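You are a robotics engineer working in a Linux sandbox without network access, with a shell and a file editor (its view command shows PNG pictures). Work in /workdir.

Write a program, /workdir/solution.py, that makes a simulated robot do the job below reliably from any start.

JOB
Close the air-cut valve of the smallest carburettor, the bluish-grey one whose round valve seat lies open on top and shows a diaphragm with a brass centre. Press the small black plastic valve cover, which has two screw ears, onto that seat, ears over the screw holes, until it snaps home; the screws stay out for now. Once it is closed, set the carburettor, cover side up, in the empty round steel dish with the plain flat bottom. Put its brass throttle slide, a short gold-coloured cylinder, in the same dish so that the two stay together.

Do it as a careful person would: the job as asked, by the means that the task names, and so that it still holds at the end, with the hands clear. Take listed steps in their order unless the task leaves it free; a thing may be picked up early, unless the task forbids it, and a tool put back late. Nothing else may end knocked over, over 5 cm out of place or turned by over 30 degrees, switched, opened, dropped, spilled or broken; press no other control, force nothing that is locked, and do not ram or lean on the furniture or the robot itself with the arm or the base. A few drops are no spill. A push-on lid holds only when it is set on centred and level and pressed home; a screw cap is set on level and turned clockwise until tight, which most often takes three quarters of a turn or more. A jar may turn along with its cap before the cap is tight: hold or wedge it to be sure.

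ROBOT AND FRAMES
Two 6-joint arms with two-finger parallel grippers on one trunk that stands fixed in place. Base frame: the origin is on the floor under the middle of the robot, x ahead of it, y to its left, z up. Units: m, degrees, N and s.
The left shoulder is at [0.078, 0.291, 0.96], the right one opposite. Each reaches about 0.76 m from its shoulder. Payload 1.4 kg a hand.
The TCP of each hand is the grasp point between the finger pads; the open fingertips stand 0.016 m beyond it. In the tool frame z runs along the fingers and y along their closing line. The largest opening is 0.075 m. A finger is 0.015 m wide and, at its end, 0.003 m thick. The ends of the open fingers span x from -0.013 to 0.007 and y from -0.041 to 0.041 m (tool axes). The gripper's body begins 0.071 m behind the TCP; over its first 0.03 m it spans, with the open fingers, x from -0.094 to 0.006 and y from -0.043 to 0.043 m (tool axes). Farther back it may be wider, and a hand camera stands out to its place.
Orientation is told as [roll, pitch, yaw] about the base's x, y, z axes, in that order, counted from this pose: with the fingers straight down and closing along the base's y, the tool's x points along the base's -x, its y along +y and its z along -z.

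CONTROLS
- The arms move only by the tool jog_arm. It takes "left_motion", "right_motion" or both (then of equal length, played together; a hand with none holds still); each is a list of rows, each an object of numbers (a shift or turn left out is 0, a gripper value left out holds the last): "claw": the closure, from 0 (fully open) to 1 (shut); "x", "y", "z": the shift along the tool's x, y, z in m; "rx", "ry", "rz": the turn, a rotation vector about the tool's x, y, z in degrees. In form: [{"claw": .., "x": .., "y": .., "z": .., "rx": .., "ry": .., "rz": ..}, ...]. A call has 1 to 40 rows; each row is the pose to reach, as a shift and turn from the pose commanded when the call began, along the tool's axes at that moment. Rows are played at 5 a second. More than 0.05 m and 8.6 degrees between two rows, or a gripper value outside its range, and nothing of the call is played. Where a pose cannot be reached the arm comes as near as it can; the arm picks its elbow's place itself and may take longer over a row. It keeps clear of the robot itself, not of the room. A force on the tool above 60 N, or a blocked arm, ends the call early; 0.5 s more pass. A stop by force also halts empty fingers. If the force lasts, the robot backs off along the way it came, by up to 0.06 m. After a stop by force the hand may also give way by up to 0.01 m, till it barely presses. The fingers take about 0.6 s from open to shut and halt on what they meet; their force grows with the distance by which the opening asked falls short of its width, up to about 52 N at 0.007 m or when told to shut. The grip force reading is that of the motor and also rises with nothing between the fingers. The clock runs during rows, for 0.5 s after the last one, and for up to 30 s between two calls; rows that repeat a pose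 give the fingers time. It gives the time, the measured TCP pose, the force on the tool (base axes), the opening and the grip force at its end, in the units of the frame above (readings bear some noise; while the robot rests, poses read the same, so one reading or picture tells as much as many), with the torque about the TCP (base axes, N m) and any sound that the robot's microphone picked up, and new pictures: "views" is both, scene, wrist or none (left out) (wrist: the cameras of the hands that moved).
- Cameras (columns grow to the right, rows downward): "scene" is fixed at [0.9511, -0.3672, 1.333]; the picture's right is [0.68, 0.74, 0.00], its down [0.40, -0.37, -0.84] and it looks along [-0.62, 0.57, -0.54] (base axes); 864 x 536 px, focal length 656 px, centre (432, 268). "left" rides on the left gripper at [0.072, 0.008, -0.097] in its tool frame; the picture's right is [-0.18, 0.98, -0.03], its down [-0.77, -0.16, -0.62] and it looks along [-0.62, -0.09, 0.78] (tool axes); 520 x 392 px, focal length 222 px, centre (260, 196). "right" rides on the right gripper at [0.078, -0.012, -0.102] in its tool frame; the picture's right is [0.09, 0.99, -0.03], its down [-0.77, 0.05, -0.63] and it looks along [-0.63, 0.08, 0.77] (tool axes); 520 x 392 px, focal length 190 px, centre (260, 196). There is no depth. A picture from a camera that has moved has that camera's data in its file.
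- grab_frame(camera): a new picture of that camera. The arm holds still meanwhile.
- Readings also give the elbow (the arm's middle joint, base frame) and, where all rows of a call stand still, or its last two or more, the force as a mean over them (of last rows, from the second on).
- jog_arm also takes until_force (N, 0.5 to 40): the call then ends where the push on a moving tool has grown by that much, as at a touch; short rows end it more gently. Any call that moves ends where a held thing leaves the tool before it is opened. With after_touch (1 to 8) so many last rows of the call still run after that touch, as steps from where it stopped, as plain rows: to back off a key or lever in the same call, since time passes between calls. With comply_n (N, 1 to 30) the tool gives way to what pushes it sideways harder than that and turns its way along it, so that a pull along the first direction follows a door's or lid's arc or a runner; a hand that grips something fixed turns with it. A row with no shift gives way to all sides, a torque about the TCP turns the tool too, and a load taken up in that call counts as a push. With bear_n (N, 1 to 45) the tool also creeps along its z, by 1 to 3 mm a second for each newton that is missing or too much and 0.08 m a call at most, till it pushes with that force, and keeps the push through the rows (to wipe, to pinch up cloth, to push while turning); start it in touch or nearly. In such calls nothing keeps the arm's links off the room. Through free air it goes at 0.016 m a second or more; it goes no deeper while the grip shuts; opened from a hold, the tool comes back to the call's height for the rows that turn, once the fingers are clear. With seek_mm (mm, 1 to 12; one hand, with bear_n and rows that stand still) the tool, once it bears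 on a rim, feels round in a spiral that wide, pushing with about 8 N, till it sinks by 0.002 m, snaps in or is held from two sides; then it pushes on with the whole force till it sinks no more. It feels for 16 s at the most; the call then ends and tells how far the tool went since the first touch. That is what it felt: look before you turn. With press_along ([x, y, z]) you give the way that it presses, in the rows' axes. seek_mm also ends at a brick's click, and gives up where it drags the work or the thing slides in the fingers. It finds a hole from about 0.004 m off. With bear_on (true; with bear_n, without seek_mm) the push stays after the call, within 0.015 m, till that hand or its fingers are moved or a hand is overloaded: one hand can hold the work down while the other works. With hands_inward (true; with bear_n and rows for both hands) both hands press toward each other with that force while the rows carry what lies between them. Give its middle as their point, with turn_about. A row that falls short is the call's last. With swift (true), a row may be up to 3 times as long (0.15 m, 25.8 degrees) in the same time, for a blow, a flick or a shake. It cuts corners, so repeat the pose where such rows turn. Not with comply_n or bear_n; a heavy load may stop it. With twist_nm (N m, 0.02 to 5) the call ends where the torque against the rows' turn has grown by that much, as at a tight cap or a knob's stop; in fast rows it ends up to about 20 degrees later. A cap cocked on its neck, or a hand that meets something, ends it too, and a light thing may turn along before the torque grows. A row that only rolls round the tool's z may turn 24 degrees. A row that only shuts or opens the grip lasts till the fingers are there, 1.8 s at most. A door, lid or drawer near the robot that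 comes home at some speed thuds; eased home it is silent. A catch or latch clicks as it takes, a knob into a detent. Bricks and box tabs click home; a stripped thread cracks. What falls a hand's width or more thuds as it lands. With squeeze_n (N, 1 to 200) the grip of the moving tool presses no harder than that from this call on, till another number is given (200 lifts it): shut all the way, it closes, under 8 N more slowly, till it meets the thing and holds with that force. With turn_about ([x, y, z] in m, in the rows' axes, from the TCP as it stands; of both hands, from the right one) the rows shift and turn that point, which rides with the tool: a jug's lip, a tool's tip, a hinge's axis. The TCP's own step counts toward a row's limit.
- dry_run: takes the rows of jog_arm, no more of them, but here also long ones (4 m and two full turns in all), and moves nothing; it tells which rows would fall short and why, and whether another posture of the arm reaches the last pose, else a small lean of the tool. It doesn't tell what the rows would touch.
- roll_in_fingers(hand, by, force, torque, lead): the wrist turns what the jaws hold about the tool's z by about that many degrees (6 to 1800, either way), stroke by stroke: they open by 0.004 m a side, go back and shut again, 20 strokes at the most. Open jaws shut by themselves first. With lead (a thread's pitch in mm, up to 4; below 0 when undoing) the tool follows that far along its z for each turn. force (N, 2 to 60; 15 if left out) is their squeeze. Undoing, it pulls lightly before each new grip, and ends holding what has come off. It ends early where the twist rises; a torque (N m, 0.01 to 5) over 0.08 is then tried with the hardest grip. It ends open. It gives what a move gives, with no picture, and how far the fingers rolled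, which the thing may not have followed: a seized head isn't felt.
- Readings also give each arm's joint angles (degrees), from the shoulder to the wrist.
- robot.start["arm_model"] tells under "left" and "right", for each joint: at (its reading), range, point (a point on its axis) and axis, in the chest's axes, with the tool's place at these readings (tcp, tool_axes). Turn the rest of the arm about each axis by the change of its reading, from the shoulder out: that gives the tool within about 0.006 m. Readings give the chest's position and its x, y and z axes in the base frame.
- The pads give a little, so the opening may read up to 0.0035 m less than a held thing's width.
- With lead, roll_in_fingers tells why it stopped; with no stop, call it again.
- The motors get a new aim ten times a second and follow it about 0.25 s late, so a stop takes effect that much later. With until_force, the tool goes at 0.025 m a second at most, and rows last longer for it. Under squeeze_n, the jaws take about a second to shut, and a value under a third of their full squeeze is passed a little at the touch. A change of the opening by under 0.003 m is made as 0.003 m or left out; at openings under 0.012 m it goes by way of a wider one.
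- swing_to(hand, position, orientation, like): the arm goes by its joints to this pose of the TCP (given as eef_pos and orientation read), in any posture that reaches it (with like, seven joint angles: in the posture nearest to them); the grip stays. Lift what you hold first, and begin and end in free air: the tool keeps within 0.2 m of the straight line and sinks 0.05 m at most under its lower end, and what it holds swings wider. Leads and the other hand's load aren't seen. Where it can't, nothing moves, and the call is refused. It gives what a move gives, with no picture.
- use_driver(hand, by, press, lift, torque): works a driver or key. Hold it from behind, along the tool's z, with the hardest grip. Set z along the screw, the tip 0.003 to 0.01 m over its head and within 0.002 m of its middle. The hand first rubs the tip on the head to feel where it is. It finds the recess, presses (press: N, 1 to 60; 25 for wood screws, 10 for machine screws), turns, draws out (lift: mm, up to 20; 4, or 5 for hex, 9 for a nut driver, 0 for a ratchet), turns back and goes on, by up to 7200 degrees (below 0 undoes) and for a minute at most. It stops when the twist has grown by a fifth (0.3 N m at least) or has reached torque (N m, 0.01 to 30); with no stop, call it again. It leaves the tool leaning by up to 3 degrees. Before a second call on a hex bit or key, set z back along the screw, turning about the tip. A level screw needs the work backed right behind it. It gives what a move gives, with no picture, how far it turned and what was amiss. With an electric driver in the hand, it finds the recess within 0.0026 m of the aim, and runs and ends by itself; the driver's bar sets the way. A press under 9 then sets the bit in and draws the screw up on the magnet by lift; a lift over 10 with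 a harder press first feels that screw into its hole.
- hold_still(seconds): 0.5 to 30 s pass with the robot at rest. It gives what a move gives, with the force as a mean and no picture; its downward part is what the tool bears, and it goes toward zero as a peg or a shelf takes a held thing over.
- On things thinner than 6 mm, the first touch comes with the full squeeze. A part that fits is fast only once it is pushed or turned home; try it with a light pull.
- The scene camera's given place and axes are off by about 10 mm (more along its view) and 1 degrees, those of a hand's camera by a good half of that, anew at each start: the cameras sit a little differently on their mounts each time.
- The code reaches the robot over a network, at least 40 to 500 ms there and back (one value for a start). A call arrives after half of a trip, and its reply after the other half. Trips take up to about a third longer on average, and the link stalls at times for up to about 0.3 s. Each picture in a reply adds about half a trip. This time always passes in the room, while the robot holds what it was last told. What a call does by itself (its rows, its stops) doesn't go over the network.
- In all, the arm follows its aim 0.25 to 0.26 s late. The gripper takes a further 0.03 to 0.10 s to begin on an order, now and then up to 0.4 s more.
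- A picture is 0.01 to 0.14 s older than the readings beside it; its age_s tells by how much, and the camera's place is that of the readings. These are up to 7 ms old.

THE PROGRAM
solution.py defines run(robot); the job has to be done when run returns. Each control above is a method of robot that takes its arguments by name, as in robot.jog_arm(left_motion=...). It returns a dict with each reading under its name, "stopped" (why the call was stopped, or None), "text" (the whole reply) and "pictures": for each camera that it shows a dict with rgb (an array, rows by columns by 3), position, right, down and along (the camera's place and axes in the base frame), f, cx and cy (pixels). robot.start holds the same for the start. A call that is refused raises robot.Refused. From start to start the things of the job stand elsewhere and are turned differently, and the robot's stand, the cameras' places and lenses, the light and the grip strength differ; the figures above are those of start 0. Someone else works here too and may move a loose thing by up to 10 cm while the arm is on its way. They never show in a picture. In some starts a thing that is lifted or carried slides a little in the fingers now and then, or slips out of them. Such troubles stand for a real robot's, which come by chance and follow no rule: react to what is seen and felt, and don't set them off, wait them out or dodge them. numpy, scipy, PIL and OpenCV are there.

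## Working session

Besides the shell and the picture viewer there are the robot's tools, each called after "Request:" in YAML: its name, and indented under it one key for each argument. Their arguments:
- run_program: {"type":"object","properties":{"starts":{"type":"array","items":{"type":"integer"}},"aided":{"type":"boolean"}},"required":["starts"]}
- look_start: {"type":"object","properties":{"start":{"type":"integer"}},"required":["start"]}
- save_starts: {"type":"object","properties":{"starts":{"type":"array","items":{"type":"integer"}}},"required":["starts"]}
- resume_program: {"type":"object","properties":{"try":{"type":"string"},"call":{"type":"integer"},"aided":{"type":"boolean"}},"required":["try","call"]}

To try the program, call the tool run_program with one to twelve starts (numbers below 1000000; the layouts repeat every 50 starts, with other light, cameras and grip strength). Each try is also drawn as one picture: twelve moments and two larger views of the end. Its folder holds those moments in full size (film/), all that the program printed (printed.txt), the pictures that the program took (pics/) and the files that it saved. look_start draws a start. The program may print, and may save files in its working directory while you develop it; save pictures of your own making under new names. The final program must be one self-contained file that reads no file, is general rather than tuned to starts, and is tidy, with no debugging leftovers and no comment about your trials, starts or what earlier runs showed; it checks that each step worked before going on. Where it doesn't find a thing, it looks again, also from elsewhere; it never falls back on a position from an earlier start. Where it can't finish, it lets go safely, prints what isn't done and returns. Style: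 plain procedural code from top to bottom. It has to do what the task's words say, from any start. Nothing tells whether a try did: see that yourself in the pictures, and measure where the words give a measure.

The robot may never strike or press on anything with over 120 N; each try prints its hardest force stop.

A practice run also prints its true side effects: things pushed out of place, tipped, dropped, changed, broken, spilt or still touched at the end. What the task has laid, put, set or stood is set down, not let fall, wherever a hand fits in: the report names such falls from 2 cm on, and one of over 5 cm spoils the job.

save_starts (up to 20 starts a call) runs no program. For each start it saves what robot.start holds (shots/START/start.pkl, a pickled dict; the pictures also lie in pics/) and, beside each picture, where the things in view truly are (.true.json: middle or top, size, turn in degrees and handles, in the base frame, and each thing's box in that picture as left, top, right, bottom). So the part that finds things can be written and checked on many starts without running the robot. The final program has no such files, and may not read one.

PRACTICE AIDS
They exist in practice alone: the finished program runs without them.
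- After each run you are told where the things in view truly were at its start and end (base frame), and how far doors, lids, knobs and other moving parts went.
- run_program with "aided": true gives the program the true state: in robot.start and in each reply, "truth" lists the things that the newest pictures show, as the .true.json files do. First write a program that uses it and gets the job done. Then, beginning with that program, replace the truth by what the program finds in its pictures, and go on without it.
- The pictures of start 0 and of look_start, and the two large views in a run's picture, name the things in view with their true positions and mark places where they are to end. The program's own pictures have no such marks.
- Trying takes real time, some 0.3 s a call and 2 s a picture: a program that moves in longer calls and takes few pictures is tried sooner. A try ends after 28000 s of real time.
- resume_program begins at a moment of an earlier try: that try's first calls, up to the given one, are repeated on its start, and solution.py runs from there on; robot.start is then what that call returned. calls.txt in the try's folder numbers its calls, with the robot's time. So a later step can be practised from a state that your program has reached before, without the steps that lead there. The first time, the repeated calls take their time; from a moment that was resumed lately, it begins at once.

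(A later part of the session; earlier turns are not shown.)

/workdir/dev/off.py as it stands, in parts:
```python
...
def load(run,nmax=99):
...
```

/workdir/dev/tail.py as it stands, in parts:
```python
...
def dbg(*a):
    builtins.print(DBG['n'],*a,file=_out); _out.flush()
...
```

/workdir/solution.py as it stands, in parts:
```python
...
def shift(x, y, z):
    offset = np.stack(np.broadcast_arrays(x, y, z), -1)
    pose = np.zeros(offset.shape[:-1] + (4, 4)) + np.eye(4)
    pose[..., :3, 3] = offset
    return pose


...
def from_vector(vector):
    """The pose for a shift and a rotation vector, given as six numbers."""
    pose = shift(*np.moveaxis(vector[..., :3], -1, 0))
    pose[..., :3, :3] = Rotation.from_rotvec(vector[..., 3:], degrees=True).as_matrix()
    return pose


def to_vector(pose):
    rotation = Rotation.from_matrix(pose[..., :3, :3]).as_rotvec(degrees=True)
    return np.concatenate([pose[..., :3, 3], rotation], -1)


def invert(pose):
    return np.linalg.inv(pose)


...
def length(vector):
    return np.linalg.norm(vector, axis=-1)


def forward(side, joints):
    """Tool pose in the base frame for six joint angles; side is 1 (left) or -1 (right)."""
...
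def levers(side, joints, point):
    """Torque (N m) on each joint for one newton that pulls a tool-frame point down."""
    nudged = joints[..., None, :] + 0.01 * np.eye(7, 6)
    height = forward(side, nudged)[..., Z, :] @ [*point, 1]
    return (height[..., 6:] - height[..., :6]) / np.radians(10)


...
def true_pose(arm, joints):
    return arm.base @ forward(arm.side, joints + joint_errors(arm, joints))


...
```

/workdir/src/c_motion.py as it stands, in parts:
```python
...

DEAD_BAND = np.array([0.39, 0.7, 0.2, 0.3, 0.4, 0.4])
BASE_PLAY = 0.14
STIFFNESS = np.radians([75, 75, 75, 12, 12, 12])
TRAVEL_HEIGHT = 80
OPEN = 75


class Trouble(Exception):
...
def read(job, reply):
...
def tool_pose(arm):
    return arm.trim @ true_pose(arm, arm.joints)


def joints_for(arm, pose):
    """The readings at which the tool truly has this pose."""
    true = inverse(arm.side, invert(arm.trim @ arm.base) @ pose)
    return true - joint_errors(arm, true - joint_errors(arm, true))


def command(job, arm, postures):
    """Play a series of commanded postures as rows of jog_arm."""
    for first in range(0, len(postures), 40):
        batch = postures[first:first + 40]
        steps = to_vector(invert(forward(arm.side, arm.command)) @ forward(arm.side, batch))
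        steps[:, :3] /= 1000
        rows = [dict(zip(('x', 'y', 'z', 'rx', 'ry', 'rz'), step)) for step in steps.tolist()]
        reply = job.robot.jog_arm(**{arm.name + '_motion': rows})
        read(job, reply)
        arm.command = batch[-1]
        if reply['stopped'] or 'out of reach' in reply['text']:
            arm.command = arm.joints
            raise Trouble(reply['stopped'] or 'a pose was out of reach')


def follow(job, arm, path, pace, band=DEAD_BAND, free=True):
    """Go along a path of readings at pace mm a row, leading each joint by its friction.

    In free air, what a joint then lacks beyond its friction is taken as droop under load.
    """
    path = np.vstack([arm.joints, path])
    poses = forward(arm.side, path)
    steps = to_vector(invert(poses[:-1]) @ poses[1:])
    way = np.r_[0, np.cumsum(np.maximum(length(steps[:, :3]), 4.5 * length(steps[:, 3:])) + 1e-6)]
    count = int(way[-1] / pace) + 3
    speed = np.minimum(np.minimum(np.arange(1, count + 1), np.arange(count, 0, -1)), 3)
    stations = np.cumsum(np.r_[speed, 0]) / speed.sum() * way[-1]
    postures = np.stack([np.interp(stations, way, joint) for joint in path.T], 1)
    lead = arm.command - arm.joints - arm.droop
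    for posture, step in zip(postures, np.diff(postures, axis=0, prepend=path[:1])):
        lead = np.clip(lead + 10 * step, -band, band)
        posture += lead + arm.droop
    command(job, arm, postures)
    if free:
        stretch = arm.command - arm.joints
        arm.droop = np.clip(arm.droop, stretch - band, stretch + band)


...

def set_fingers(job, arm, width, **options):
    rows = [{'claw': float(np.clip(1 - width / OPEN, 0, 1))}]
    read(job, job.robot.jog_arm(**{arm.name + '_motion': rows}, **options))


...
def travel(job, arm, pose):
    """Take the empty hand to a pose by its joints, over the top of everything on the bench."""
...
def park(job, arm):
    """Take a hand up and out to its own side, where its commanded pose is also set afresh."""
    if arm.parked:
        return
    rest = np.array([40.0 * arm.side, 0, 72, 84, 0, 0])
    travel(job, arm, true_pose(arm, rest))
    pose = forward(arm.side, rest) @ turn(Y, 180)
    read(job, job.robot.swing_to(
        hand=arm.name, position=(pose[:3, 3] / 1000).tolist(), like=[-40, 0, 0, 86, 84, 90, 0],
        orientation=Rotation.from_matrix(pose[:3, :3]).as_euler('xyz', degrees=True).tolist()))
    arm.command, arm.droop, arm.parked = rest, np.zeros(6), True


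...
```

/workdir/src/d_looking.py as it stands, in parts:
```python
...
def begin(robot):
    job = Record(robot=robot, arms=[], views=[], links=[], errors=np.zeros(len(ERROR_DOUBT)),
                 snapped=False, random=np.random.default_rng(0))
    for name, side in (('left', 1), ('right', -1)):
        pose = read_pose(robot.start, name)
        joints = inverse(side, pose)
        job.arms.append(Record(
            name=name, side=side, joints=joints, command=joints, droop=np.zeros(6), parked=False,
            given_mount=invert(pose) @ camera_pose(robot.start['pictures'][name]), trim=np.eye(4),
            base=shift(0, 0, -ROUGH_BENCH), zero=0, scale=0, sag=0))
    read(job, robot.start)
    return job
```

```bash
cd /workdir
python - <<'E'
s=open('src/c_motion.py').read()
a=s.index('def follow'); b=s.index('def set_fingers')
s=s[:a]+'''def follow(job, arm, path, pace, press=0.0):
    """Go along a path of readings at pace mm a row, at its end pressing down with some newtons.

    The joints are springs with friction, so each is led by its dead band and held against its load.
    """
    path = np.vstack([arm.aim, path])
    poses = forward(arm.side, path)
    steps = to_vector(invert(poses[:-1]) @ poses[1:])
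    way = np.r_[0, np.cumsum(np.maximum(length(steps[:, :3]), 4.5 * length(steps[:, 3:])) + 1e-6)]
    count = int(way[-1] / pace) + 3
    speed = np.minimum(np.minimum(np.arange(1, count + 1), np.arange(count, 0, -1)), 3)
    shares = np.cumsum(np.r_[speed, 0]) / speed.sum()
    postures = np.stack([np.interp(shares * way[-1], way, joint) for joint in path.T], 1)
    for posture, step in zip(postures, np.diff(postures, axis=0, prepend=path[:1])):
        arm.lead = np.clip(arm.lead + step / 0.1, -1, 1)
        posture += arm.lead * DEAD_BAND
    force = press * shares[:, None] - arm.load
    arm.aim = path[-1]
    command(job, arm, postures + force * levers(arm.side, postures, TIP) / STIFFNESS)


def move(job, arm, pose, pace=8, press=0.0):
    """Go to a pose in a straight line."""
    start = arm.trim @ true_pose(arm, arm.aim)
    line = start @ from_vector(np.linspace(0, to_vector(invert(start) @ pose), 16)[1:])
    follow(job, arm, joints_for(arm, line), pace, press)


def offset(pose, wanted):
    """How the fingertips stand off from a wanted pose, a degree of turn counting as half a mm."""
    turned = to_vector(invert(wanted) @ pose)[..., 3:]
    return np.concatenate([(pose - wanted)[..., :3, :] @ [*TIP, 1], turned / 2], -1)


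def settle(job, arm, pose, tolerance=0.7):
    """Creep onto a pose in free air, sparing the shoulder, which sticks the most."""
    ease = np.array([1, 0.25, 0.6, 1, 0.5, 1])
    for attempt in range(14):
        error = offset(tool_pose(arm), pose)
        if length(error) < tolerance * 1.07 ** attempt:
            break
        nudged = arm.trim @ true_pose(arm, arm.joints + np.diag(ease) / 100)
        slopes = (offset(nudged, pose) - error) * 100
        step = -ease * np.linalg.solve(slopes @ slopes.T + 0.1 * np.eye(6), slopes @ error)
        if arm.load:
            arm.load = np.clip(arm.load - 0.1 * error[Z], 0.5, 6)
        arm.aim, arm.lead = arm.joints, np.zeros(6)
        follow(job, arm, arm.joints + step, 4)


'''+s[b:]
s=s.replace("arm.command, arm.droop, arm.parked = rest, np.zeros(6), True","arm.command, arm.aim, arm.parked = rest, rest, True").replace("            arm.command = arm.joints\n","            arm.command = arm.aim = arm.joints\n").replace("OPEN = 75\n","OPEN = 75\nTIP = (0, 0, 16)\n").replace("[0.39, 0.7, 0.2, 0.3, 0.4, 0.4]","[0.34, 0.7, 0.2, 0.25, 0.36, 0.33]")
open('src/c_motion.py','w').write(s)
s=open('src/d_looking.py').read()
s=s.replace("command=joints, droop=np.zeros(6), parked=False,","aim=joints, command=joints, lead=np.zeros(6), load=0, parked=False,")
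open('src/d_looking.py','w').write(s)
E
cat > dev/x2.py <<'E'
def run(robot):
    job=begin(robot)
    for arm in job.arms: park(job,arm)
    arm=job.arms[1]
    for q in ([10,55,22,35,0,0.],[20,50,35,55,10,20.],[30,42,50,70,0,-50.],[30,28,75,63,0,70.]):
        for i in range(6):
            p=shift(*job.random.normal(size=3)*5)@true_pose(arm,np.array(q))
            travel(job,arm,p@shift(0,0,-25 if i%2 else 4)); move(job,arm,p); e=offset(tool_pose(arm),p); c=arm.command-arm.joints; n=DBG['n']; settle(job,arm,p)
            dbg(q[2],e[:3],c,DBG['n']-n,offset(tool_pose(arm),p))
E
cat src/[a-d]*.py dev/x2.py dev/tail.py > solution.py
```

```text
(no output)
```

Request:
run_program:
  starts: [0,3,21]
  aided: true

```text
start 0: the program ran to its end; ended at 299 s after 184 calls; force stops 0; side effects: none; picture: runs/017_start0/film.png
truly, at the start (base frame, m): small carburettor middle [0.659, 0.021, 0.806], turned 163.0 degrees; steel parts dish middle [0.616, 0.284, 0.803], turned 144.0 degrees; brass throttle slide middle [0.542, 0.017, 0.791], turned 140.0 degrees; valve diaphragm middle [0.654, 0.056, 0.827]
truly, at the end (base frame, m): small carburettor middle [0.659, 0.021, 0.806], turned 163.0 degrees; steel parts dish middle [0.616, 0.284, 0.803], turned 144.0 degrees; brass throttle slide middle [0.542, 0.017, 0.791], turned 140.0 degrees; black valve cover middle [0.644, -0.132, 0.787], turned -109.0 degrees; valve diaphragm middle [0.654, 0.056, 0.827]

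start 3: the program ran to its end; ended at 241 s after 151 calls; force stops 0; side effects: none; picture: runs/017_start3/film.png
truly, at the start (base frame, m): small carburettor middle [0.622, -0.039, 0.808], turned -62.0 degrees; steel parts dish middle [0.753, 0.18, 0.806], turned -120.0 degrees; brass throttle slide middle [0.548, 0.18, 0.793], turned -171.0 degrees; valve diaphragm middle [0.601, -0.068, 0.829]
truly, at the end (base frame, m): small carburettor middle [0.622, -0.039, 0.808], turned -62.0 degrees; steel parts dish middle [0.753, 0.18, 0.806], turned -120.0 degrees; brass throttle slide middle [0.548, 0.18, 0.793], turned -171.0 degrees; valve diaphragm middle [0.601, -0.068, 0.829]; black valve cover middle [0.656, -0.142, 0.789], turned -101.0 degrees

start 21: the program ran to its end; ended at 257 s after 154 calls; force stops 0; side effects: none; picture: runs/017_start21/film.png
truly, at the start (base frame, m): small carburettor middle [0.406, 0.014, 0.804], turned -140.0 degrees; steel parts dish middle [0.467, 0.177, 0.802], turned -75.0 degrees; brass throttle slide middle [0.321, 0.212, 0.789], turned -90.0 degrees; valve diaphragm middle [0.373, 0.027, 0.825]; black valve cover middle [0.367, -0.137, 0.785], turned -115.0 degrees; wire brush middle [0.514, 0.398, 0.801], turned -68.0 degrees; small float bowl middle [0.68, 0.375, 0.793], turned -1.0 degrees
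truly, at the end (base frame, m): small carburettor middle [0.406, 0.014, 0.804], turned -140.0 degrees; steel parts dish middle [0.467, 0.177, 0.802], turned -75.0 degrees; brass throttle slide middle [0.321, 0.212, 0.789], turned -90.0 degrees; valve diaphragm middle [0.373, 0.027, 0.825]; black valve cover middle [0.367, -0.137, 0.785], turned -115.0 degrees; paper offcut middle [0.663, -0.02, 0.803], its own corners [[0.632, 0.032, 0.796], [0.651, -0.067, 0.781], [0.677, -0.058, 0.8], [0.695, 0.017, 0.835]], 100% lying open; wire brush middle [0.514, 0.398, 0.801], turned -68.0 degrees; clutch pulley middle [0.718, 0.015, 0.801], turned -95.0 degrees; white wrapping paper middle [0.726, 0.1, 0.799], its own corners [[0.663, 0.173, 0.781], [0.633, 0.048, 0.787], [0.768, 0.015, 0.818], [0.808, 0.171, 0.785]], 100% lying open
```

```bash
cd /workdir && cat runs/017_start*/out.txt
```

```text
17 22 [-0.88  2.24 -4.58] [ 0.18 -1.29  0.73 -0.82  0.02  0.01] 11 [ 0.73  0.1  -0.9   0.04 -0.08 -0.01]
26 22 [-0.8 -0.1  0.6] [-0.25  1.44 -1.57  1.04 -0.09 -0.12] 7 [ 0.29 -0.16 -1.01 -0.04 -0.28  0.01]
42 22 [-1.14  1.07 -5.66] [ 0.17 -0.81 -0.44 -0.14  0.07  0.11] 14 [-0.9   0.54 -4.01 -0.02  0.22 -0.01]
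45 22 [-0.68  0.52 -0.85] [-0.32  0.96 -0.83  0.59 -0.15 -0.18] 1 [-0.24 -0.09  0.05  0.02  0.02 -0.02]
50 22 [-0.08  0.4  -3.8 ] [ 0.24 -1.14  0.44 -0.49  0.13  0.31] 3 [-0.03  0.28  0.57  0.01  0.07 -0.03]
55 22 [-1.34 -0.55 -0.18] [-0.31  1.13 -0.94  0.41 -0.42 -0.23] 3 [ 0.29 -0.37 -0.41  0.07 -0.08  0.02]
60 35 [-0.85  0.07 -2.56] [ 0.27 -0.65 -0.42  0.6   0.22  0.12] 3 [-0.49  0.26  0.25 -0.03  0.03  0.02]
67 35 [-2.17 -0.76 -2.06] [-0.39  1.35 -1.8   0.49 -0.51 -0.36] 5 [-0.75 -0.12 -0.3  -0.04 -0.17 -0.1 ]
83 35 [-0.45 -0.35 -3.1 ] [ 0.39 -0.8  -0.24  0.55  0.44  0.31] 14 [ 0.18 -0.05 -1.61 -0.12 -0.22  0.03]
98 35 [-2.79 -0.64 -1.63] [-0.42  1.06 -1.09 -0.15 -0.5  -0.34] 13 [-1.31  0.17  0.99 -0.    0.08 -0.02]
111 35 [-1.32 -1.28 -2.33] [ 0.39 -0.72 -0.18  0.23  0.25  0.19] 11 [ 1.01  0.13  0.57 -0.06 -0.22  0.06]
116 35 [-2.58  0.23 -0.69] [-0.5   1.1  -1.   -0.18 -0.52 -0.48] 3 [-0.57 -0.56  0.24  0.05 -0.02 -0.02]
120 50 [-0.8  -0.48 -1.68] [ 0.39 -0.88 -0.28  0.16 -0.22 -0.19] 2 [ 0.39 -0.43 -0.07  0.02  0.01  0.  ]
128 50 [1.28 0.   1.18] [-0.18  0.67  0.55 -0.36 -0.14 -0.02] 6 [-0.39 -0.74 -0.43 -0.08  0.01 -0.01]
136 50 [-1.4  -0.22 -1.59] [ 0.26 -0.21 -0.21 -0.    0.34  0.45] 6 [ 0.24  0.52 -0.08 -0.03  0.01 -0.  ]
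143 50 [-0.75  0.16 -1.36] [ 0.3   0.12  0.28 -0.37  0.2   0.08] 5 [-0.62  0.19 -0.46 -0.08  0.01 -0.02]
147 50 [ 0.71 -0.07  1.66] [-0.22  0.23 -0.01  0.15  0.02 -0.16] 2 [ 0.05 -0.53 -0.34 -0.02 -0.04  0.05]
151 50 [-1.15 -0.35 -1.34] [ 0.25  0.76 -0.23 -0.06  0.21  0.13] 2 [-0.7  -0.21 -0.14 -0.07  0.06  0.02]
155 75 [-1.05 -0.59 -1.45] [ 0.33 -0.78 -0.43  0.32  0.1   0.53] 2 [ 0.21  0.23 -0.64 -0.04 -0.01 -0.02]
162 75 [ 1.08 -0.88  0.21] [-0.14  0.44  0.62 -0.56  0.02 -0.09] 5 [ 0.24  0.   -0.89  0.06  0.04 -0.02]
170 75 [-0.99  0.16 -0.89] [ 0.27 -0.69 -0.43  0.33  0.1   0.12] 6 [-0.46 -0.11 -0.69  0.06  0.04 -0.06]
174 75 [ 0.82  1.16 -0.1 ] [ 0.27  0.27  0.81 -0.57  0.17  0.22] 2 [-0.47  0.22 -0.    0.16  0.09 -0.06]
181 75 [-1.22 -1.24 -1.76] [-0.29 -0.66 -0.55  0.31  0.16 -0.04] 5 [-0.12 -0.45 -0.76  0.11  0.04  0.02]
184 75 [ 0.33  0.81 -0.61] [0.28 0.7  0.05 0.06 0.15 0.13] 1 [-0.3  -0.4  -0.41  0.01 -0.01 -0.02]
184 cpu 1.003343112 sim 299.4
11 22 [ 0.45  2.37 -4.33] [ 0.18 -1.67  1.35 -0.87 -0.16 -0.03] 5 [ 0.32  0.51 -0.51 -0.07  0.17 -0.01]
16 22 [ 0.67 -1.87 -1.87] [-0.11  0.43 -0.02  0.2  -0.22 -0.23] 3 [-0.4   0.53 -0.39 -0.04  0.12 -0.03]
31 22 [ 1.23  0.24 -3.44] [ 0.3  -1.42  0.88 -0.35  0.19  0.28] 13 [-0.23  0.64 -0.47 -0.07  0.12  0.02]
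39 22 [ 0.02 -1.05 -1.07] [-0.21  0.62 -0.19  0.18 -0.31 -0.29] 6 [-0.52 -0.27 -0.32  0.02  0.17  0.02]
49 22 [-0.09  0.76 -3.2 ] [ 0.27 -1.19  0.67 -0.67  0.35  0.32] 8 [-0.2   0.69 -0.53 -0.12  0.07 -0.01]
54 22 [ 0.09 -1.55 -0.94] [-0.18  0.97 -0.96  0.8  -0.36 -0.33] 3 [ 0.37 -0.1  -0.06  0.02  0.02 -0.02]
58 35 [-0.83 -0.14 -4.59] [ 0.29 -0.93 -0.31  0.58  0.29  0.46] 2 [ 0.17  0.09  0.46  0.06 -0.02  0.01]
63 35 [-1.1   0.94 -2.27] [-0.41  0.75 -0.75  0.04 -0.16 -0.29] 3 [ 0.4  -0.38 -0.04  0.04 -0.02  0.06]
66 35 [-1.    0.62 -4.23] [ 0.12 -1.37  0.62 -0.14 -0.04  0.26] 1 [-0.07  0.52  0.11  0.12  0.08 -0.07]
69 35 [-1.61 -0.48 -1.54] [-0.31  0.63 -0.29 -0.54 -0.23 -0.25] 1 [ 0.15  0.17 -0.49 -0.05  0.03 -0.01]
78 35 [-0.26  0.1  -4.31] [ 0.23 -0.96 -0.26  0.69  0.06  0.16] 7 [ 0.24  0.42 -0.5   0.05  0.03 -0.02]
86 35 [-0.58  0.15  1.76] [-0.43  0.99 -0.37 -0.28 -0.54 -0.35] 6 [ 0.44  0.37 -0.42 -0.03 -0.17  0.02]
90 50 [-0.57  0.64 -2.28] [ 0.29 -0.92 -0.34  0.4  -0.21 -0.3 ] 2 [ 0.48 -0.03  0.62 -0.02  0.11  0.  ]
100 50 [-0.06  0.25  0.68] [-0.32  0.7   0.37 -0.41 -0.26 -0.25] 8 [ 0.17  0.87 -0.02  0.02 -0.14 -0.  ]
105 50 [-1.02 -0.41 -1.68] [ 0.29 -0.23 -0.2   0.09  0.26  0.18] 3 [ 0.15  0.26 -0.68 -0.08  0.11 -0.04]
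110 50 [-1.15  1.76  2.35] [ 0.13  0.66  0.22 -0.37 -0.01  0.19] 3 [-0.19  0.36  0.65  0.07 -0.09 -0.03]
119 50 [-0.97  0.33 -0.04] [-0.43  0.04 -0.1   0.02 -0.19 -0.45] 7 [-0.94 -0.03  0.46 -0.07  0.06  0.03]
124 50 [0.18 0.82 1.06] [ 0.24  0.57  0.66 -0.56 -0.02  0.15] 3 [-0.23  0.29  0.06 -0.03  0.06  0.  ]
128 75 [-1.8   0.51 -2.04] [ 0.26 -0.67 -0.78  0.68 -0.04  0.35] 2 [ 0.16 -0.05  0.16 -0.04 -0.06  0.07]
132 75 [ 0.12  0.72 -0.49] [-0.43  0.57  0.29 -0.22 -0.26 -0.48] 2 [-0.33  0.36 -0.19  0.06 -0.01  0.05]
137 75 [-1.83  0.03 -2.59] [ 0.29 -1.08 -0.31  0.11 -0.17  0.14] 3 [ 0.49  0.37 -0.09  0.06 -0.01 -0.05]
140 75 [-1.19  0.77 -0.  ] [ 0.15  0.85 -0.03 -0.19 -0.23 -0.06] 1 [ 0.1  -0.05 -0.3  -0.04 -0.06  0.08]
151 75 [-1.98 -0.17 -3.16] [-0.47 -0.93 -0.48  0.29 -0.1  -0.42] 9 [ 0.21  0.47 -0.86  0.06 -0.01  0.03]
154 75 [0.58 1.95 0.29] [ 0.11  0.29  0.88 -0.63 -0.29  0.06] 1 [-0.09 -0.06  0.39  0.21  0.04 -0.02]
154 cpu 0.901119575 sim 256.6
11 22 [-1.34  1.6  -4.91] [ 0.31 -0.18 -1.69  0.78  0.04 -0.04] 5 [-0.59 -0.53 -0.33  0.07 -0.23  0.01]
19 22 [ 0.03 -0.47 -1.29] [-0.14  0.33  0.37 -0.19  0.13 -0.19] 6 [ 0.45 -0.31 -0.   -0.08 -0.08  0.01]
26 22 [-0.29 -1.57 -1.94] [ 0.47 -0.28 -0.96  0.35  0.36  0.33] 5 [-0.57 -0.07  0.68  0.06  0.02  0.04]
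36 22 [-0.11 -0.67 -0.72] [-0.24  0.96 -0.88  0.73 -0.24 -0.18] 8 [ 0.63 -0.33  0.79  0.01 -0.28  0.01]
49 22 [ 0.89  1.69 -1.71] [ 0.1  -1.13  0.62 -0.28 -0.07  0.17] 11 [-0.91 -0.31  0.75  0.02  0.32  0.01]
52 22 [-0.12  1.1  -0.74] [-0.41  0.84 -0.67  0.64 -0.36 -0.41] 1 [ 0.08 -0.01  0.16 -0.01 -0.03 -0.04]
58 35 [-1.91 -1.82 -4.84] [ 0.48 -0.94 -0.24  0.17  0.51  0.56] 4 [ 0.55  0.31  0.34 -0.04  0.08  0.01]
68 35 [-2.55  0.27 -1.7 ] [-0.44  0.88 -0.78 -0.33 -0.34 -0.45] 8 [-0.12 -0.01 -0.14 -0.01 -0.02 -0.02]
78 35 [-2.88 -0.71 -4.76] [ 0.31 -0.8  -0.47  0.19  0.34  0.22] 8 [ 0.25  0.25  0.37  0.09  0.23 -0.02]
85 35 [ 0.09 -0.5   0.61] [-0.29  0.61  0.12 -0.55 -0.4  -0.43] 5 [-0.29  0.17  0.91 -0.    0.03 -0.02]
89 35 [-2.47 -1.83 -3.36] [ 0.46 -0.49 -0.76  0.45  0.43  0.49] 2 [ 0.11 -0.69 -0.37 -0.04 -0.07  0.01]
92 35 [0.59 0.64 2.8 ] [-0.38  1.14 -0.51  0.12 -0.33 -0.23] 1 [ 0.2   0.44 -0.34 -0.02 -0.07  0.05]
100 50 [-2.43  0.22 -1.68] [ 0.24 -0.69 -0.59  0.2  -0.17 -0.44] 6 [-0.53 -0.58 -0.28 -0.07  0.01  0.03]
102 50 [0.45 0.13 0.18] [-0.27  0.57  0.48 -0.39 -0.12 -0.31] 0 [ 0.45  0.13  0.18 -0.02 -0.04  0.02]
109 50 [-1.7  -0.62 -0.29] [ 0.29 -0.11 -0.1  -0.22  0.11  0.28] 5 [ 0.51  0.37  0.52 -0.03  0.01 -0.08]
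111 50 [ 0.02  0.64 -0.15] [ 0.33  0.34  0.19 -0.16  0.11  0.29] 0 [ 0.02  0.64 -0.15 -0.02 -0.09  0.01]
116 50 [-0.92 -1.91 -0.95] [-0.17  0.09 -0.39  0.05  0.02 -0.12] 3 [-0.18  0.52  0.46  0.02 -0.04 -0.03]
121 50 [0.09 0.8  0.36] [ 0.24  0.58  0.48 -0.39  0.22  0.11] 3 [-0.04  0.15 -0.44 -0.02  0.01  0.02]
125 75 [-2.05  0.04 -1.95] [ 0.22 -0.7  -0.68  0.46 -0.03  0.27] 2 [-0.25 -0.4  -0.54 -0.04  0.04 -0.  ]
132 75 [ 1.74 -0.45  0.01] [-0.15  0.5   0.51 -0.28  0.37 -0.2 ] 5 [-0.52 -0.71  0.31  0.16  0.09  0.02]
136 75 [-0.24  0.78 -0.69] [ 0.22 -0.72 -0.33  0.47  0.21  0.37] 2 [-0.2  -0.1  -0.19  0.06  0.04 -0.01]
142 75 [ 0.44  1.28 -0.2 ] [ 0.25  0.43  0.54 -0.37  0.28  0.1 ] 4 [-0.05  0.22 -0.1   0.11  0.04 -0.  ]
146 75 [-1.74 -0.66  0.24] [-0.41 -0.61 -0.16 -0.22  0.16 -0.46] 2 [-0.7   0.17  0.24  0.11  0.04 -0.02]
151 75 [-0.06  1.67 -0.01] [ 0.07  0.61  0.35 -0.2  -0.07  0.22] 3 [ 0.22  0.16  0.29  0.01 -0.01 -0.02]
151 cpu 0.8861330810000001 sim 241.1
```

```bash
cd /workdir && ls && cat src/a_geometry.py src/b_cameras.py
```

```text
dev
pics
runs
shots
solution.py
src
start0
tmp
"""Close the small carburettor's air-cut valve, then put it and its throttle slide in the dish.

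Lengths are in mm and angles in degrees. A pose is a 4 x 4 matrix (or a stack of them) in the
bench frame: the base frame raised to the bench top. A place is (x, y, yaw) on the bench.
"""
from itertools import product
from types import SimpleNamespace as Record

import cv2
import numpy as np
from scipy import sparse
from scipy.spatial.transform import Rotation


# ---------------------------------------------------------------- poses and arm kinematics

X, Y, Z = 0, 1, 2
UPPER_ARM, FOREARM, WRIST, ELBOW_KINK = 264.0, 252.24, 74.0, 13.76
JOINT_LOW = np.array([-140, -88, 0, -88, -88, -118])
JOINT_HIGH = np.array([140, 118, 161, 88, 88, 118])


def shift(x, y, z):
    offset = np.stack(np.broadcast_arrays(x, y, z), -1)
    pose = np.zeros(offset.shape[:-1] + (4, 4)) + np.eye(4)
    pose[..., :3, 3] = offset
    return pose


def turn(axis, degrees):
    angle = np.radians(degrees)
    pose = np.zeros(angle.shape + (4, 4)) + np.eye(4)
    i, j = (axis + 1) % 3, (axis + 2) % 3
    pose[..., i, i] = pose[..., j, j] = np.cos(angle)
    pose[..., j, i], pose[..., i, j] = np.sin(angle), -np.sin(angle)
    return pose


def from_vector(vector):
    """The pose for a shift and a rotation vector, given as six numbers."""
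    pose = shift(*np.moveaxis(vector[..., :3], -1, 0))
    pose[..., :3, :3] = Rotation.from_rotvec(vector[..., 3:], degrees=True).as_matrix()
    return pose


def to_vector(pose):
    rotation = Rotation.from_matrix(pose[..., :3, :3]).as_rotvec(degrees=True)
    return np.concatenate([pose[..., :3, 3], rotation], -1)


def invert(pose):
    return np.linalg.inv(pose)


def apply(pose, points):
    return points @ np.swapaxes(pose[..., :3, :3], -1, -2) + pose[..., None, :3, 3]


def pose_of(place, height=0.0):
    place = np.asarray(place, float)
    return shift(place[..., 0], place[..., 1], height) @ turn(Z, place[..., 2])


def place_of(pose):
    return np.array([pose[X, 3], pose[Y, 3], np.degrees(np.arctan2(pose[Y, 0], pose[X, 0]))])


def raised(pose, height):
    return shift(0, 0, height) @ pose


def wrap(degrees):
    return (degrees + 180) % 360 - 180


def length(vector):
    return np.linalg.norm(vector, axis=-1)


def forward(side, joints):
    """Tool pose in the base frame for six joint angles; side is 1 (left) or -1 (right)."""
    q = np.moveaxis(joints, -1, 0)
    return (shift(60, 300 * side, 960) @ turn(Z, q[0]) @ shift(20, 0, 0)
            @ turn(Y, q[1]) @ shift(0, 0, UPPER_ARM) @ turn(Y, q[2]) @ shift(0, 0, FOREARM)
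            @ turn(Y, q[3] + ELBOW_KINK) @ shift(0, 0, WRIST)
            @ turn(X, q[4]) @ turn(Z, q[5]) @ shift(44, 0, 166.3))


def inverse(side, pose):
    """Joint angles for a tool pose in the base frame; beyond reach the elbow comes out straight."""
    axes = np.moveaxis(pose[..., :3, :], (-1, -2), (0, 1))
    x, y, z = axes[3] - 166.3 * axes[Z] - 44 * axes[X]
    x, y, z = x - 60, y - 300 * side, z - 960
    swing = np.arctan2(y, x)
    outward = axes[:, X] * np.cos(swing) + axes[:, Y] * np.sin(swing)
    sideways = axes[:, Y] * np.cos(swing) - axes[:, X] * np.sin(swing)
    pitch = np.arctan2(outward[Z], axes[Z, Z]) % (2 * np.pi)
    out, up = np.hypot(x, y) - 20 - WRIST * np.sin(pitch), z - WRIST * np.cos(pitch)
    cosine = (out ** 2 + up ** 2 - UPPER_ARM ** 2 - FOREARM ** 2) / (2 * UPPER_ARM * FOREARM)
    elbow = np.arccos(np.clip(cosine, -1, 1))
    shoulder = np.arctan2(out, up) - np.arctan2(FOREARM * np.sin(elbow),
                                                UPPER_ARM + FOREARM * np.cos(elbow))
    return np.degrees(np.stack([swing, shoulder, elbow,
                                pitch - shoulder - elbow - np.radians(ELBOW_KINK),
                                -np.arcsin(np.clip(sideways[Z], -1, 1)),
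                                np.arctan2(sideways[X], sideways[Y])], -1))


def levers(side, joints, point):
    """Torque (N m) on each joint for one newton that pulls a tool-frame point down."""
    nudged = joints[..., None, :] + 0.01 * np.eye(7, 6)
    height = forward(side, nudged)[..., Z, :] @ [*point, 1]
    return (height[..., 6:] - height[..., :6]) / np.radians(10)


def joint_margin(joints):
    """How far a posture stays from the joints' ends and from a stretched elbow."""
    room = np.minimum(joints - JOINT_LOW - [0, 0, 12, 0, 0, 0], JOINT_HIGH - joints)
    return room.min(-1)


# ---------------------------------------------------------------- shapes

def box(xs, ys, zs):
    return np.array(list(product(xs, ys, zs)), float)


def disc(x, y, radius, *heights):
    angle = np.radians(np.arange(0, 360, 10))
    return np.array([(x + radius * np.cos(a), y + radius * np.sin(a), z)
                     for a in angle for z in heights])


def finger(sign, width, part=slice(0, 3)):
    """Corners of a finger in the tool frame, from its tip to its root."""
    sections = [((-6, 7), (0, 2.5), [16]), ((-25, 7), (0, 7), [-4]), ((-80, 7), (0, 25), [-62])]
    corners = np.vstack([box(*section) for section in sections[part]])
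    return (corners + [0, width / 2, 0]) * [1, sign, 1]


def hand_parts(width):
    half = max(48, width / 2 + 27)
    return [finger(1, width), finger(-1, width), box((-95, 7), (-half, half), (-125, -60))]


# ---------------------------------------------------------------- pictures

def project(view, points):
    """Pixel coordinates of bench-frame points."""
    local = (points - view.pose[:3, 3]) @ view.pose[:3, :3]
    return view.centre + view.focal * local[..., :2] / np.maximum(local[..., 2:], 1)


def paint(canvas, corners, value):
    """Fill the convex hull of some (column, row) points."""
    hull = cv2.convexHull(np.round(corners * 16).astype(np.int32))
    cv2.fillConvexPoly(canvas, hull, value, shift=4)


def from_above(view, image, middle, half, step, height=0.0):
    """An image of the view as it lies on a level plane; x runs along the rows, y down the columns."""
    ticks = np.arange(-round(half / step), round(half / step) + 1) * step
    x, y = np.meshgrid(ticks + middle[X], ticks + middle[Y])
    pixels = project(view, np.dstack([x, y, np.full(x.shape, height)]))
    return cv2.remap(image, pixels.astype(np.float32), None, cv2.INTER_LINEAR)


def blur(image, sigma):
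    return cv2.GaussianBlur(image, (0, 0), sigma)


def camera_pose(picture):
    pose = shift(*np.multiply(picture['position'], 1000))
    axes = np.stack([picture['right'], picture['down'], picture['along']], 1)
    pose[:3, :3] = Rotation.from_matrix(axes).as_matrix()
    return pose


def make_view(picture, arm=None):
    """A picture as brightness and warmth (red over blue), with the robot's dark grey as neutral."""
    rgb = np.asarray(picture['rgb'], np.float32)
    grey = rgb.mean(2)
    smooth = blur(rgb, 0.7) + 12
    warmth = np.log(smooth[..., 0] / smooth[..., 2])
    warmth -= np.percentile(warmth[grey <= np.percentile(grey, 12)], 35)
    view = Record(arm=arm, grey=grey, warmth=warmth, focal=picture['f'], slip=np.zeros(6), tips=[],
                  centre=np.array([picture['cx'], picture['cy']]) - 0.5, free=np.ones_like(grey),
                  given=raised(camera_pose(picture), -ROUGH_BENCH), doubt=np.repeat([14, 0.8], 3))
    if arm:
        view.joints, view.width, view.doubt = arm.joints, arm.width, np.repeat([0.5, 0.13], 3)
        view.pose = arm.mount
        for part in hand_parts(arm.width):
            paint(view.free, project(view, part), 0)
        view.free = cv2.erode(view.free, np.ones((4, 4)))
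    return view


def peak(scores):
    """Value and position (last axis first, between the samples) of an array's highest point."""
    index = np.array(np.unravel_index(scores.argmax(), scores.shape))
    position = index.astype(float)
    for axis, step in enumerate(np.eye(scores.ndim, dtype=int)):
        if 0 < index[axis] < scores.shape[axis] - 1:
            before, at, after = (scores[tuple(index + k * step)] for k in (-1, 0, 1))
            position[axis] += (after - before) / (4 * at - 2 * before - 2 * after + 1e-9)
    return scores.max(), position[::-1]


def find_fingertips(view):
    """Note where the two fingertips show, as pairs of a tool-frame point and its pixel."""
    in_tool = Record(pose=view.arm.mount, centre=view.centre, focal=view.focal)
    half, reach, fine = 14, 26, 8
    for sign in (1, -1):
        tip = np.array([7, sign * view.width / 2, 16])
        pixel = project(in_tool, tip)
        canvas = np.ones((fine * (2 * half + 1),) * 2, np.float32)
        corners = project(in_tool, finger(sign, view.width, slice(0, 2)))
        paint(canvas, (corners - pixel + half + 0.5) * fine - 0.5, 0)
        template = cv2.resize(canvas, None, fx=1 / fine, fy=1 / fine, interpolation=cv2.INTER_AREA)
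        near = cv2.dilate(1 - np.round(template), np.ones((9, 9)))
        patch = cv2.getRectSubPix(np.log(view.grey + 20), (2 * (half + reach) + 1,) * 2, pixel)
        scores = cv2.matchTemplate(patch, blur(template, 0.7), cv2.TM_CCOEFF_NORMED, mask=near)
        score, position = peak(np.nan_to_num(scores, posinf=0))
        if score > 0.85:
            view.tips.append((tip, pixel + position - reach))


# ---------------------------------------------------------------- self-calibration

ROUGH_BENCH = 780
USUAL_SAG = np.array([0, 0.1, 0.05, 0.5, 1.1, 0])
ERROR_DOUBT = np.tile([0.7, 0.7, 0.7, 3.5, 3.5, 3.5,      # the joints' zeros
                       4, 4, 10, 0.6, 0.6, 0.6,           # the camera on its bracket
                       12, 12, 15, 0.6, 1.2, 0.3,         # the arm's base against the bench
                       0.01, 0.1, 0.1, 0.4, 0.5, 0.01,    # sag, degrees per N m
                       0.4, 0.4, 0.4, 0.4, 0.3, 0.3], 2)  # the joints' scales, per cent


def find_marks(view):
    """Spots in the bench top's mottling: their sight lines, places on the bench and descriptors."""
    eye, along = view.pose[:3, 3], view.pose[:3, 2]
    middle = eye + along * min(eye[Z] / max(-along[Z], 0.1), 250 if view.arm else 1500)
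    half = 320 if view.arm else 520
    layers = np.dstack([np.log(view.grey + 8), view.warmth, view.free])
    grey, warmth, free = cv2.split(from_above(view, layers, middle, half, 1))
    detail = np.clip(128 + 500 * (blur(grey, 0.8) - blur(grey, 12)), 0, 255).astype(np.uint8)
    usable = cv2.erode(np.uint8((blur(warmth, 2) > 0.12) & (free > 0.99)), np.ones((13, 13)))
    spots, looks = cv2.SIFT_create(contrastThreshold=0.02).detectAndCompute(detail, usable)
    best = np.argsort([-spot.response for spot in spots])[:1800 if view.arm else 4000]
    view.marks = np.array([spots[i].pt for i in best]).reshape(-1, 2) - 0.25 - half + middle[:2]
    view.looks = looks[best] if len(best) else None
    pixels = project(view, np.pad(view.marks, ((0, 0), (0, 1))))
    view.rays = np.c_[(pixels - view.centre) / view.focal, np.ones(len(pixels))]


def link_marks(job, view):
    """Pair the newest view's marks with those of the earlier views that overlap it most."""
    def squares(other):
        return {tuple(square) for square in other.marks // 25}

    newest, covered = len(job.views) - 1, squares(view)
    overlap = [len(covered & squares(other)) for other in job.views[:-1]]
    for index in np.argsort(overlap)[-6:]:
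        other = job.views[index]
        if overlap[index] < 8:
            continue
        twins = cv2.BFMatcher().knnMatch(view.looks, other.looks, k=2)
        pairs = np.array([(a.queryIdx, a.trainIdx) for a, b in twins
                          if a.distance < 0.78 * b.distance
                          and length(view.marks[a.queryIdx] - other.marks[a.trainIdx]) < 120])
        if len(pairs) < 15:
            continue
        _, agree = cv2.findHomography(view.marks[pairs[:, 0]], other.marks[pairs[:, 1]],
                                      cv2.RANSAC, 1.5)
        pairs = job.random.permutation(pairs[agree[:, 0] > 0])[:70]
        if len(pairs) >= 15:
            job.links += [(newest, index, *view.rays[a], *other.rays[b]) for a, b in pairs]


def joint_errors(arm, joints):
    """What the true joint angles have beyond the readings: zero, scale and sag under the hand."""
    weight = 12 * levers(arm.side, joints, (-40, 0, -100))
    return arm.zero + arm.scale * (joints - [0, 35, 60, 55, 0, 0]) + arm.sag * weight


def true_pose(arm, joints):
    return arm.base @ forward(arm.side, joints + joint_errors(arm, joints))


def adopt(job, errors):
    """Put a set of the arms' and hand cameras' errors into effect; gives all views' poses."""
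    job.errors = errors
    for arm, (zero, mount, base, sag, scale) in zip(job.arms, errors.reshape(2, 5, 6)):
        arm.zero, arm.sag, arm.scale = zero, sag + USUAL_SAG, scale / 100
        arm.mount = arm.given_mount @ from_vector(mount)
        arm.base = shift(450, 0, 100) @ from_vector(base) @ shift(-450, 0, -100 - ROUGH_BENCH)
        views = [view for view in job.views if view.arm is arm]
        joints = np.reshape([view.joints for view in views], (-1, 6))
        for view, pose in zip(views, true_pose(arm, joints) @ arm.mount):
            view.given = pose
    poses = np.array([view.given for view in job.views])
    poses = poses @ from_vector(np.array([view.slip for view in job.views]))
    for view, pose in zip(job.views, poses):
        view.pose = pose
    return poses


def calibrate(job, rounds):
    """Adjust the errors and every view's own small slip till marks and fingertips agree."""
    links = np.reshape(job.links, (-1, 8))
    ends = links[:, :2].astype(int).T
    tips = [(view, *seen) for view in job.views for seen in view.tips]
    count = len(job.errors)
    doubt = np.concatenate([ERROR_DOUBT] + [view.doubt for view in job.views])

    def landing(poses, end):
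        pose = poses[ends[end]]
        ray = np.einsum('nij,nj->ni', pose[:, :3, :3], links[:, 2 + 3 * end:5 + 3 * end])
        ray *= pose[:, Z, 3:] / np.maximum(-ray[:, 2:], 0.05)
        return pose[:, :2, 3] + ray[:, :2], np.minimum(length(ray), 400)[:, None]

    def gap(first, second):
        return ((first[0] - second[0]) * 1000 / (first[1] + second[1])).ravel()

    def tip_gap():
        return np.ravel([project(Record(**{**vars(view), 'pose': view.arm.mount}), tip) - pixel
                         for view, tip, pixel in tips]) / 0.4

    for remaining in reversed(range(rounds)):
        errors, columns, nudge = job.errors, [], 1e-4
        for change in np.vstack([np.eye(count) * nudge, np.zeros(count)]):
            poses = adopt(job, errors + change)
            landed = landing(poses, 0), landing(poses, 1)
            columns.append(np.r_[gap(*landed), tip_gap()])
        misfit = columns.pop()
        rows = np.arange(2 * len(links))
        by_slip = sparse.csr_matrix((len(misfit), 6 * len(poses)))
        for axis, end in product(range(6), range(2)):
            moved = list(landed)
            moved[end] = landing(poses @ from_vector(np.eye(6)[axis] * nudge), end)
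            where = rows, np.repeat(6 * ends[end] + axis, 2)
            by_slip += sparse.csr_matrix((gap(*moved) - misfit[rows], where), by_slip.shape)
        slopes = sparse.hstack([sparse.csr_matrix((columns - misfit).T), by_slip]).tocsr() / nudge
        tolerance = 1.5 * 1.5 ** remaining
        weight = np.repeat(1 / (1 + (length(misfit.reshape(-1, 2)) / tolerance) ** 2), 2)
        values = np.concatenate([errors] + [view.slip for view in job.views])
        normal = (slopes.T @ sparse.diags(weight) @ slopes).toarray() + np.diag(doubt ** -2)
        values -= np.linalg.solve(normal, slopes.T @ (weight * misfit) + values / doubt ** 2)
        for view, slip in zip(job.views, values[count:].reshape(-1, 6)):
            view.slip = slip
        adopt(job, values[:count])
    job.misfit = misfit


def add_view(job, picture, arm=None):
    view = make_view(picture, arm)
    job.views.append(view)
    adopt(job, job.errors)
    find_marks(view)
    link_marks(job, view)
    return view
```

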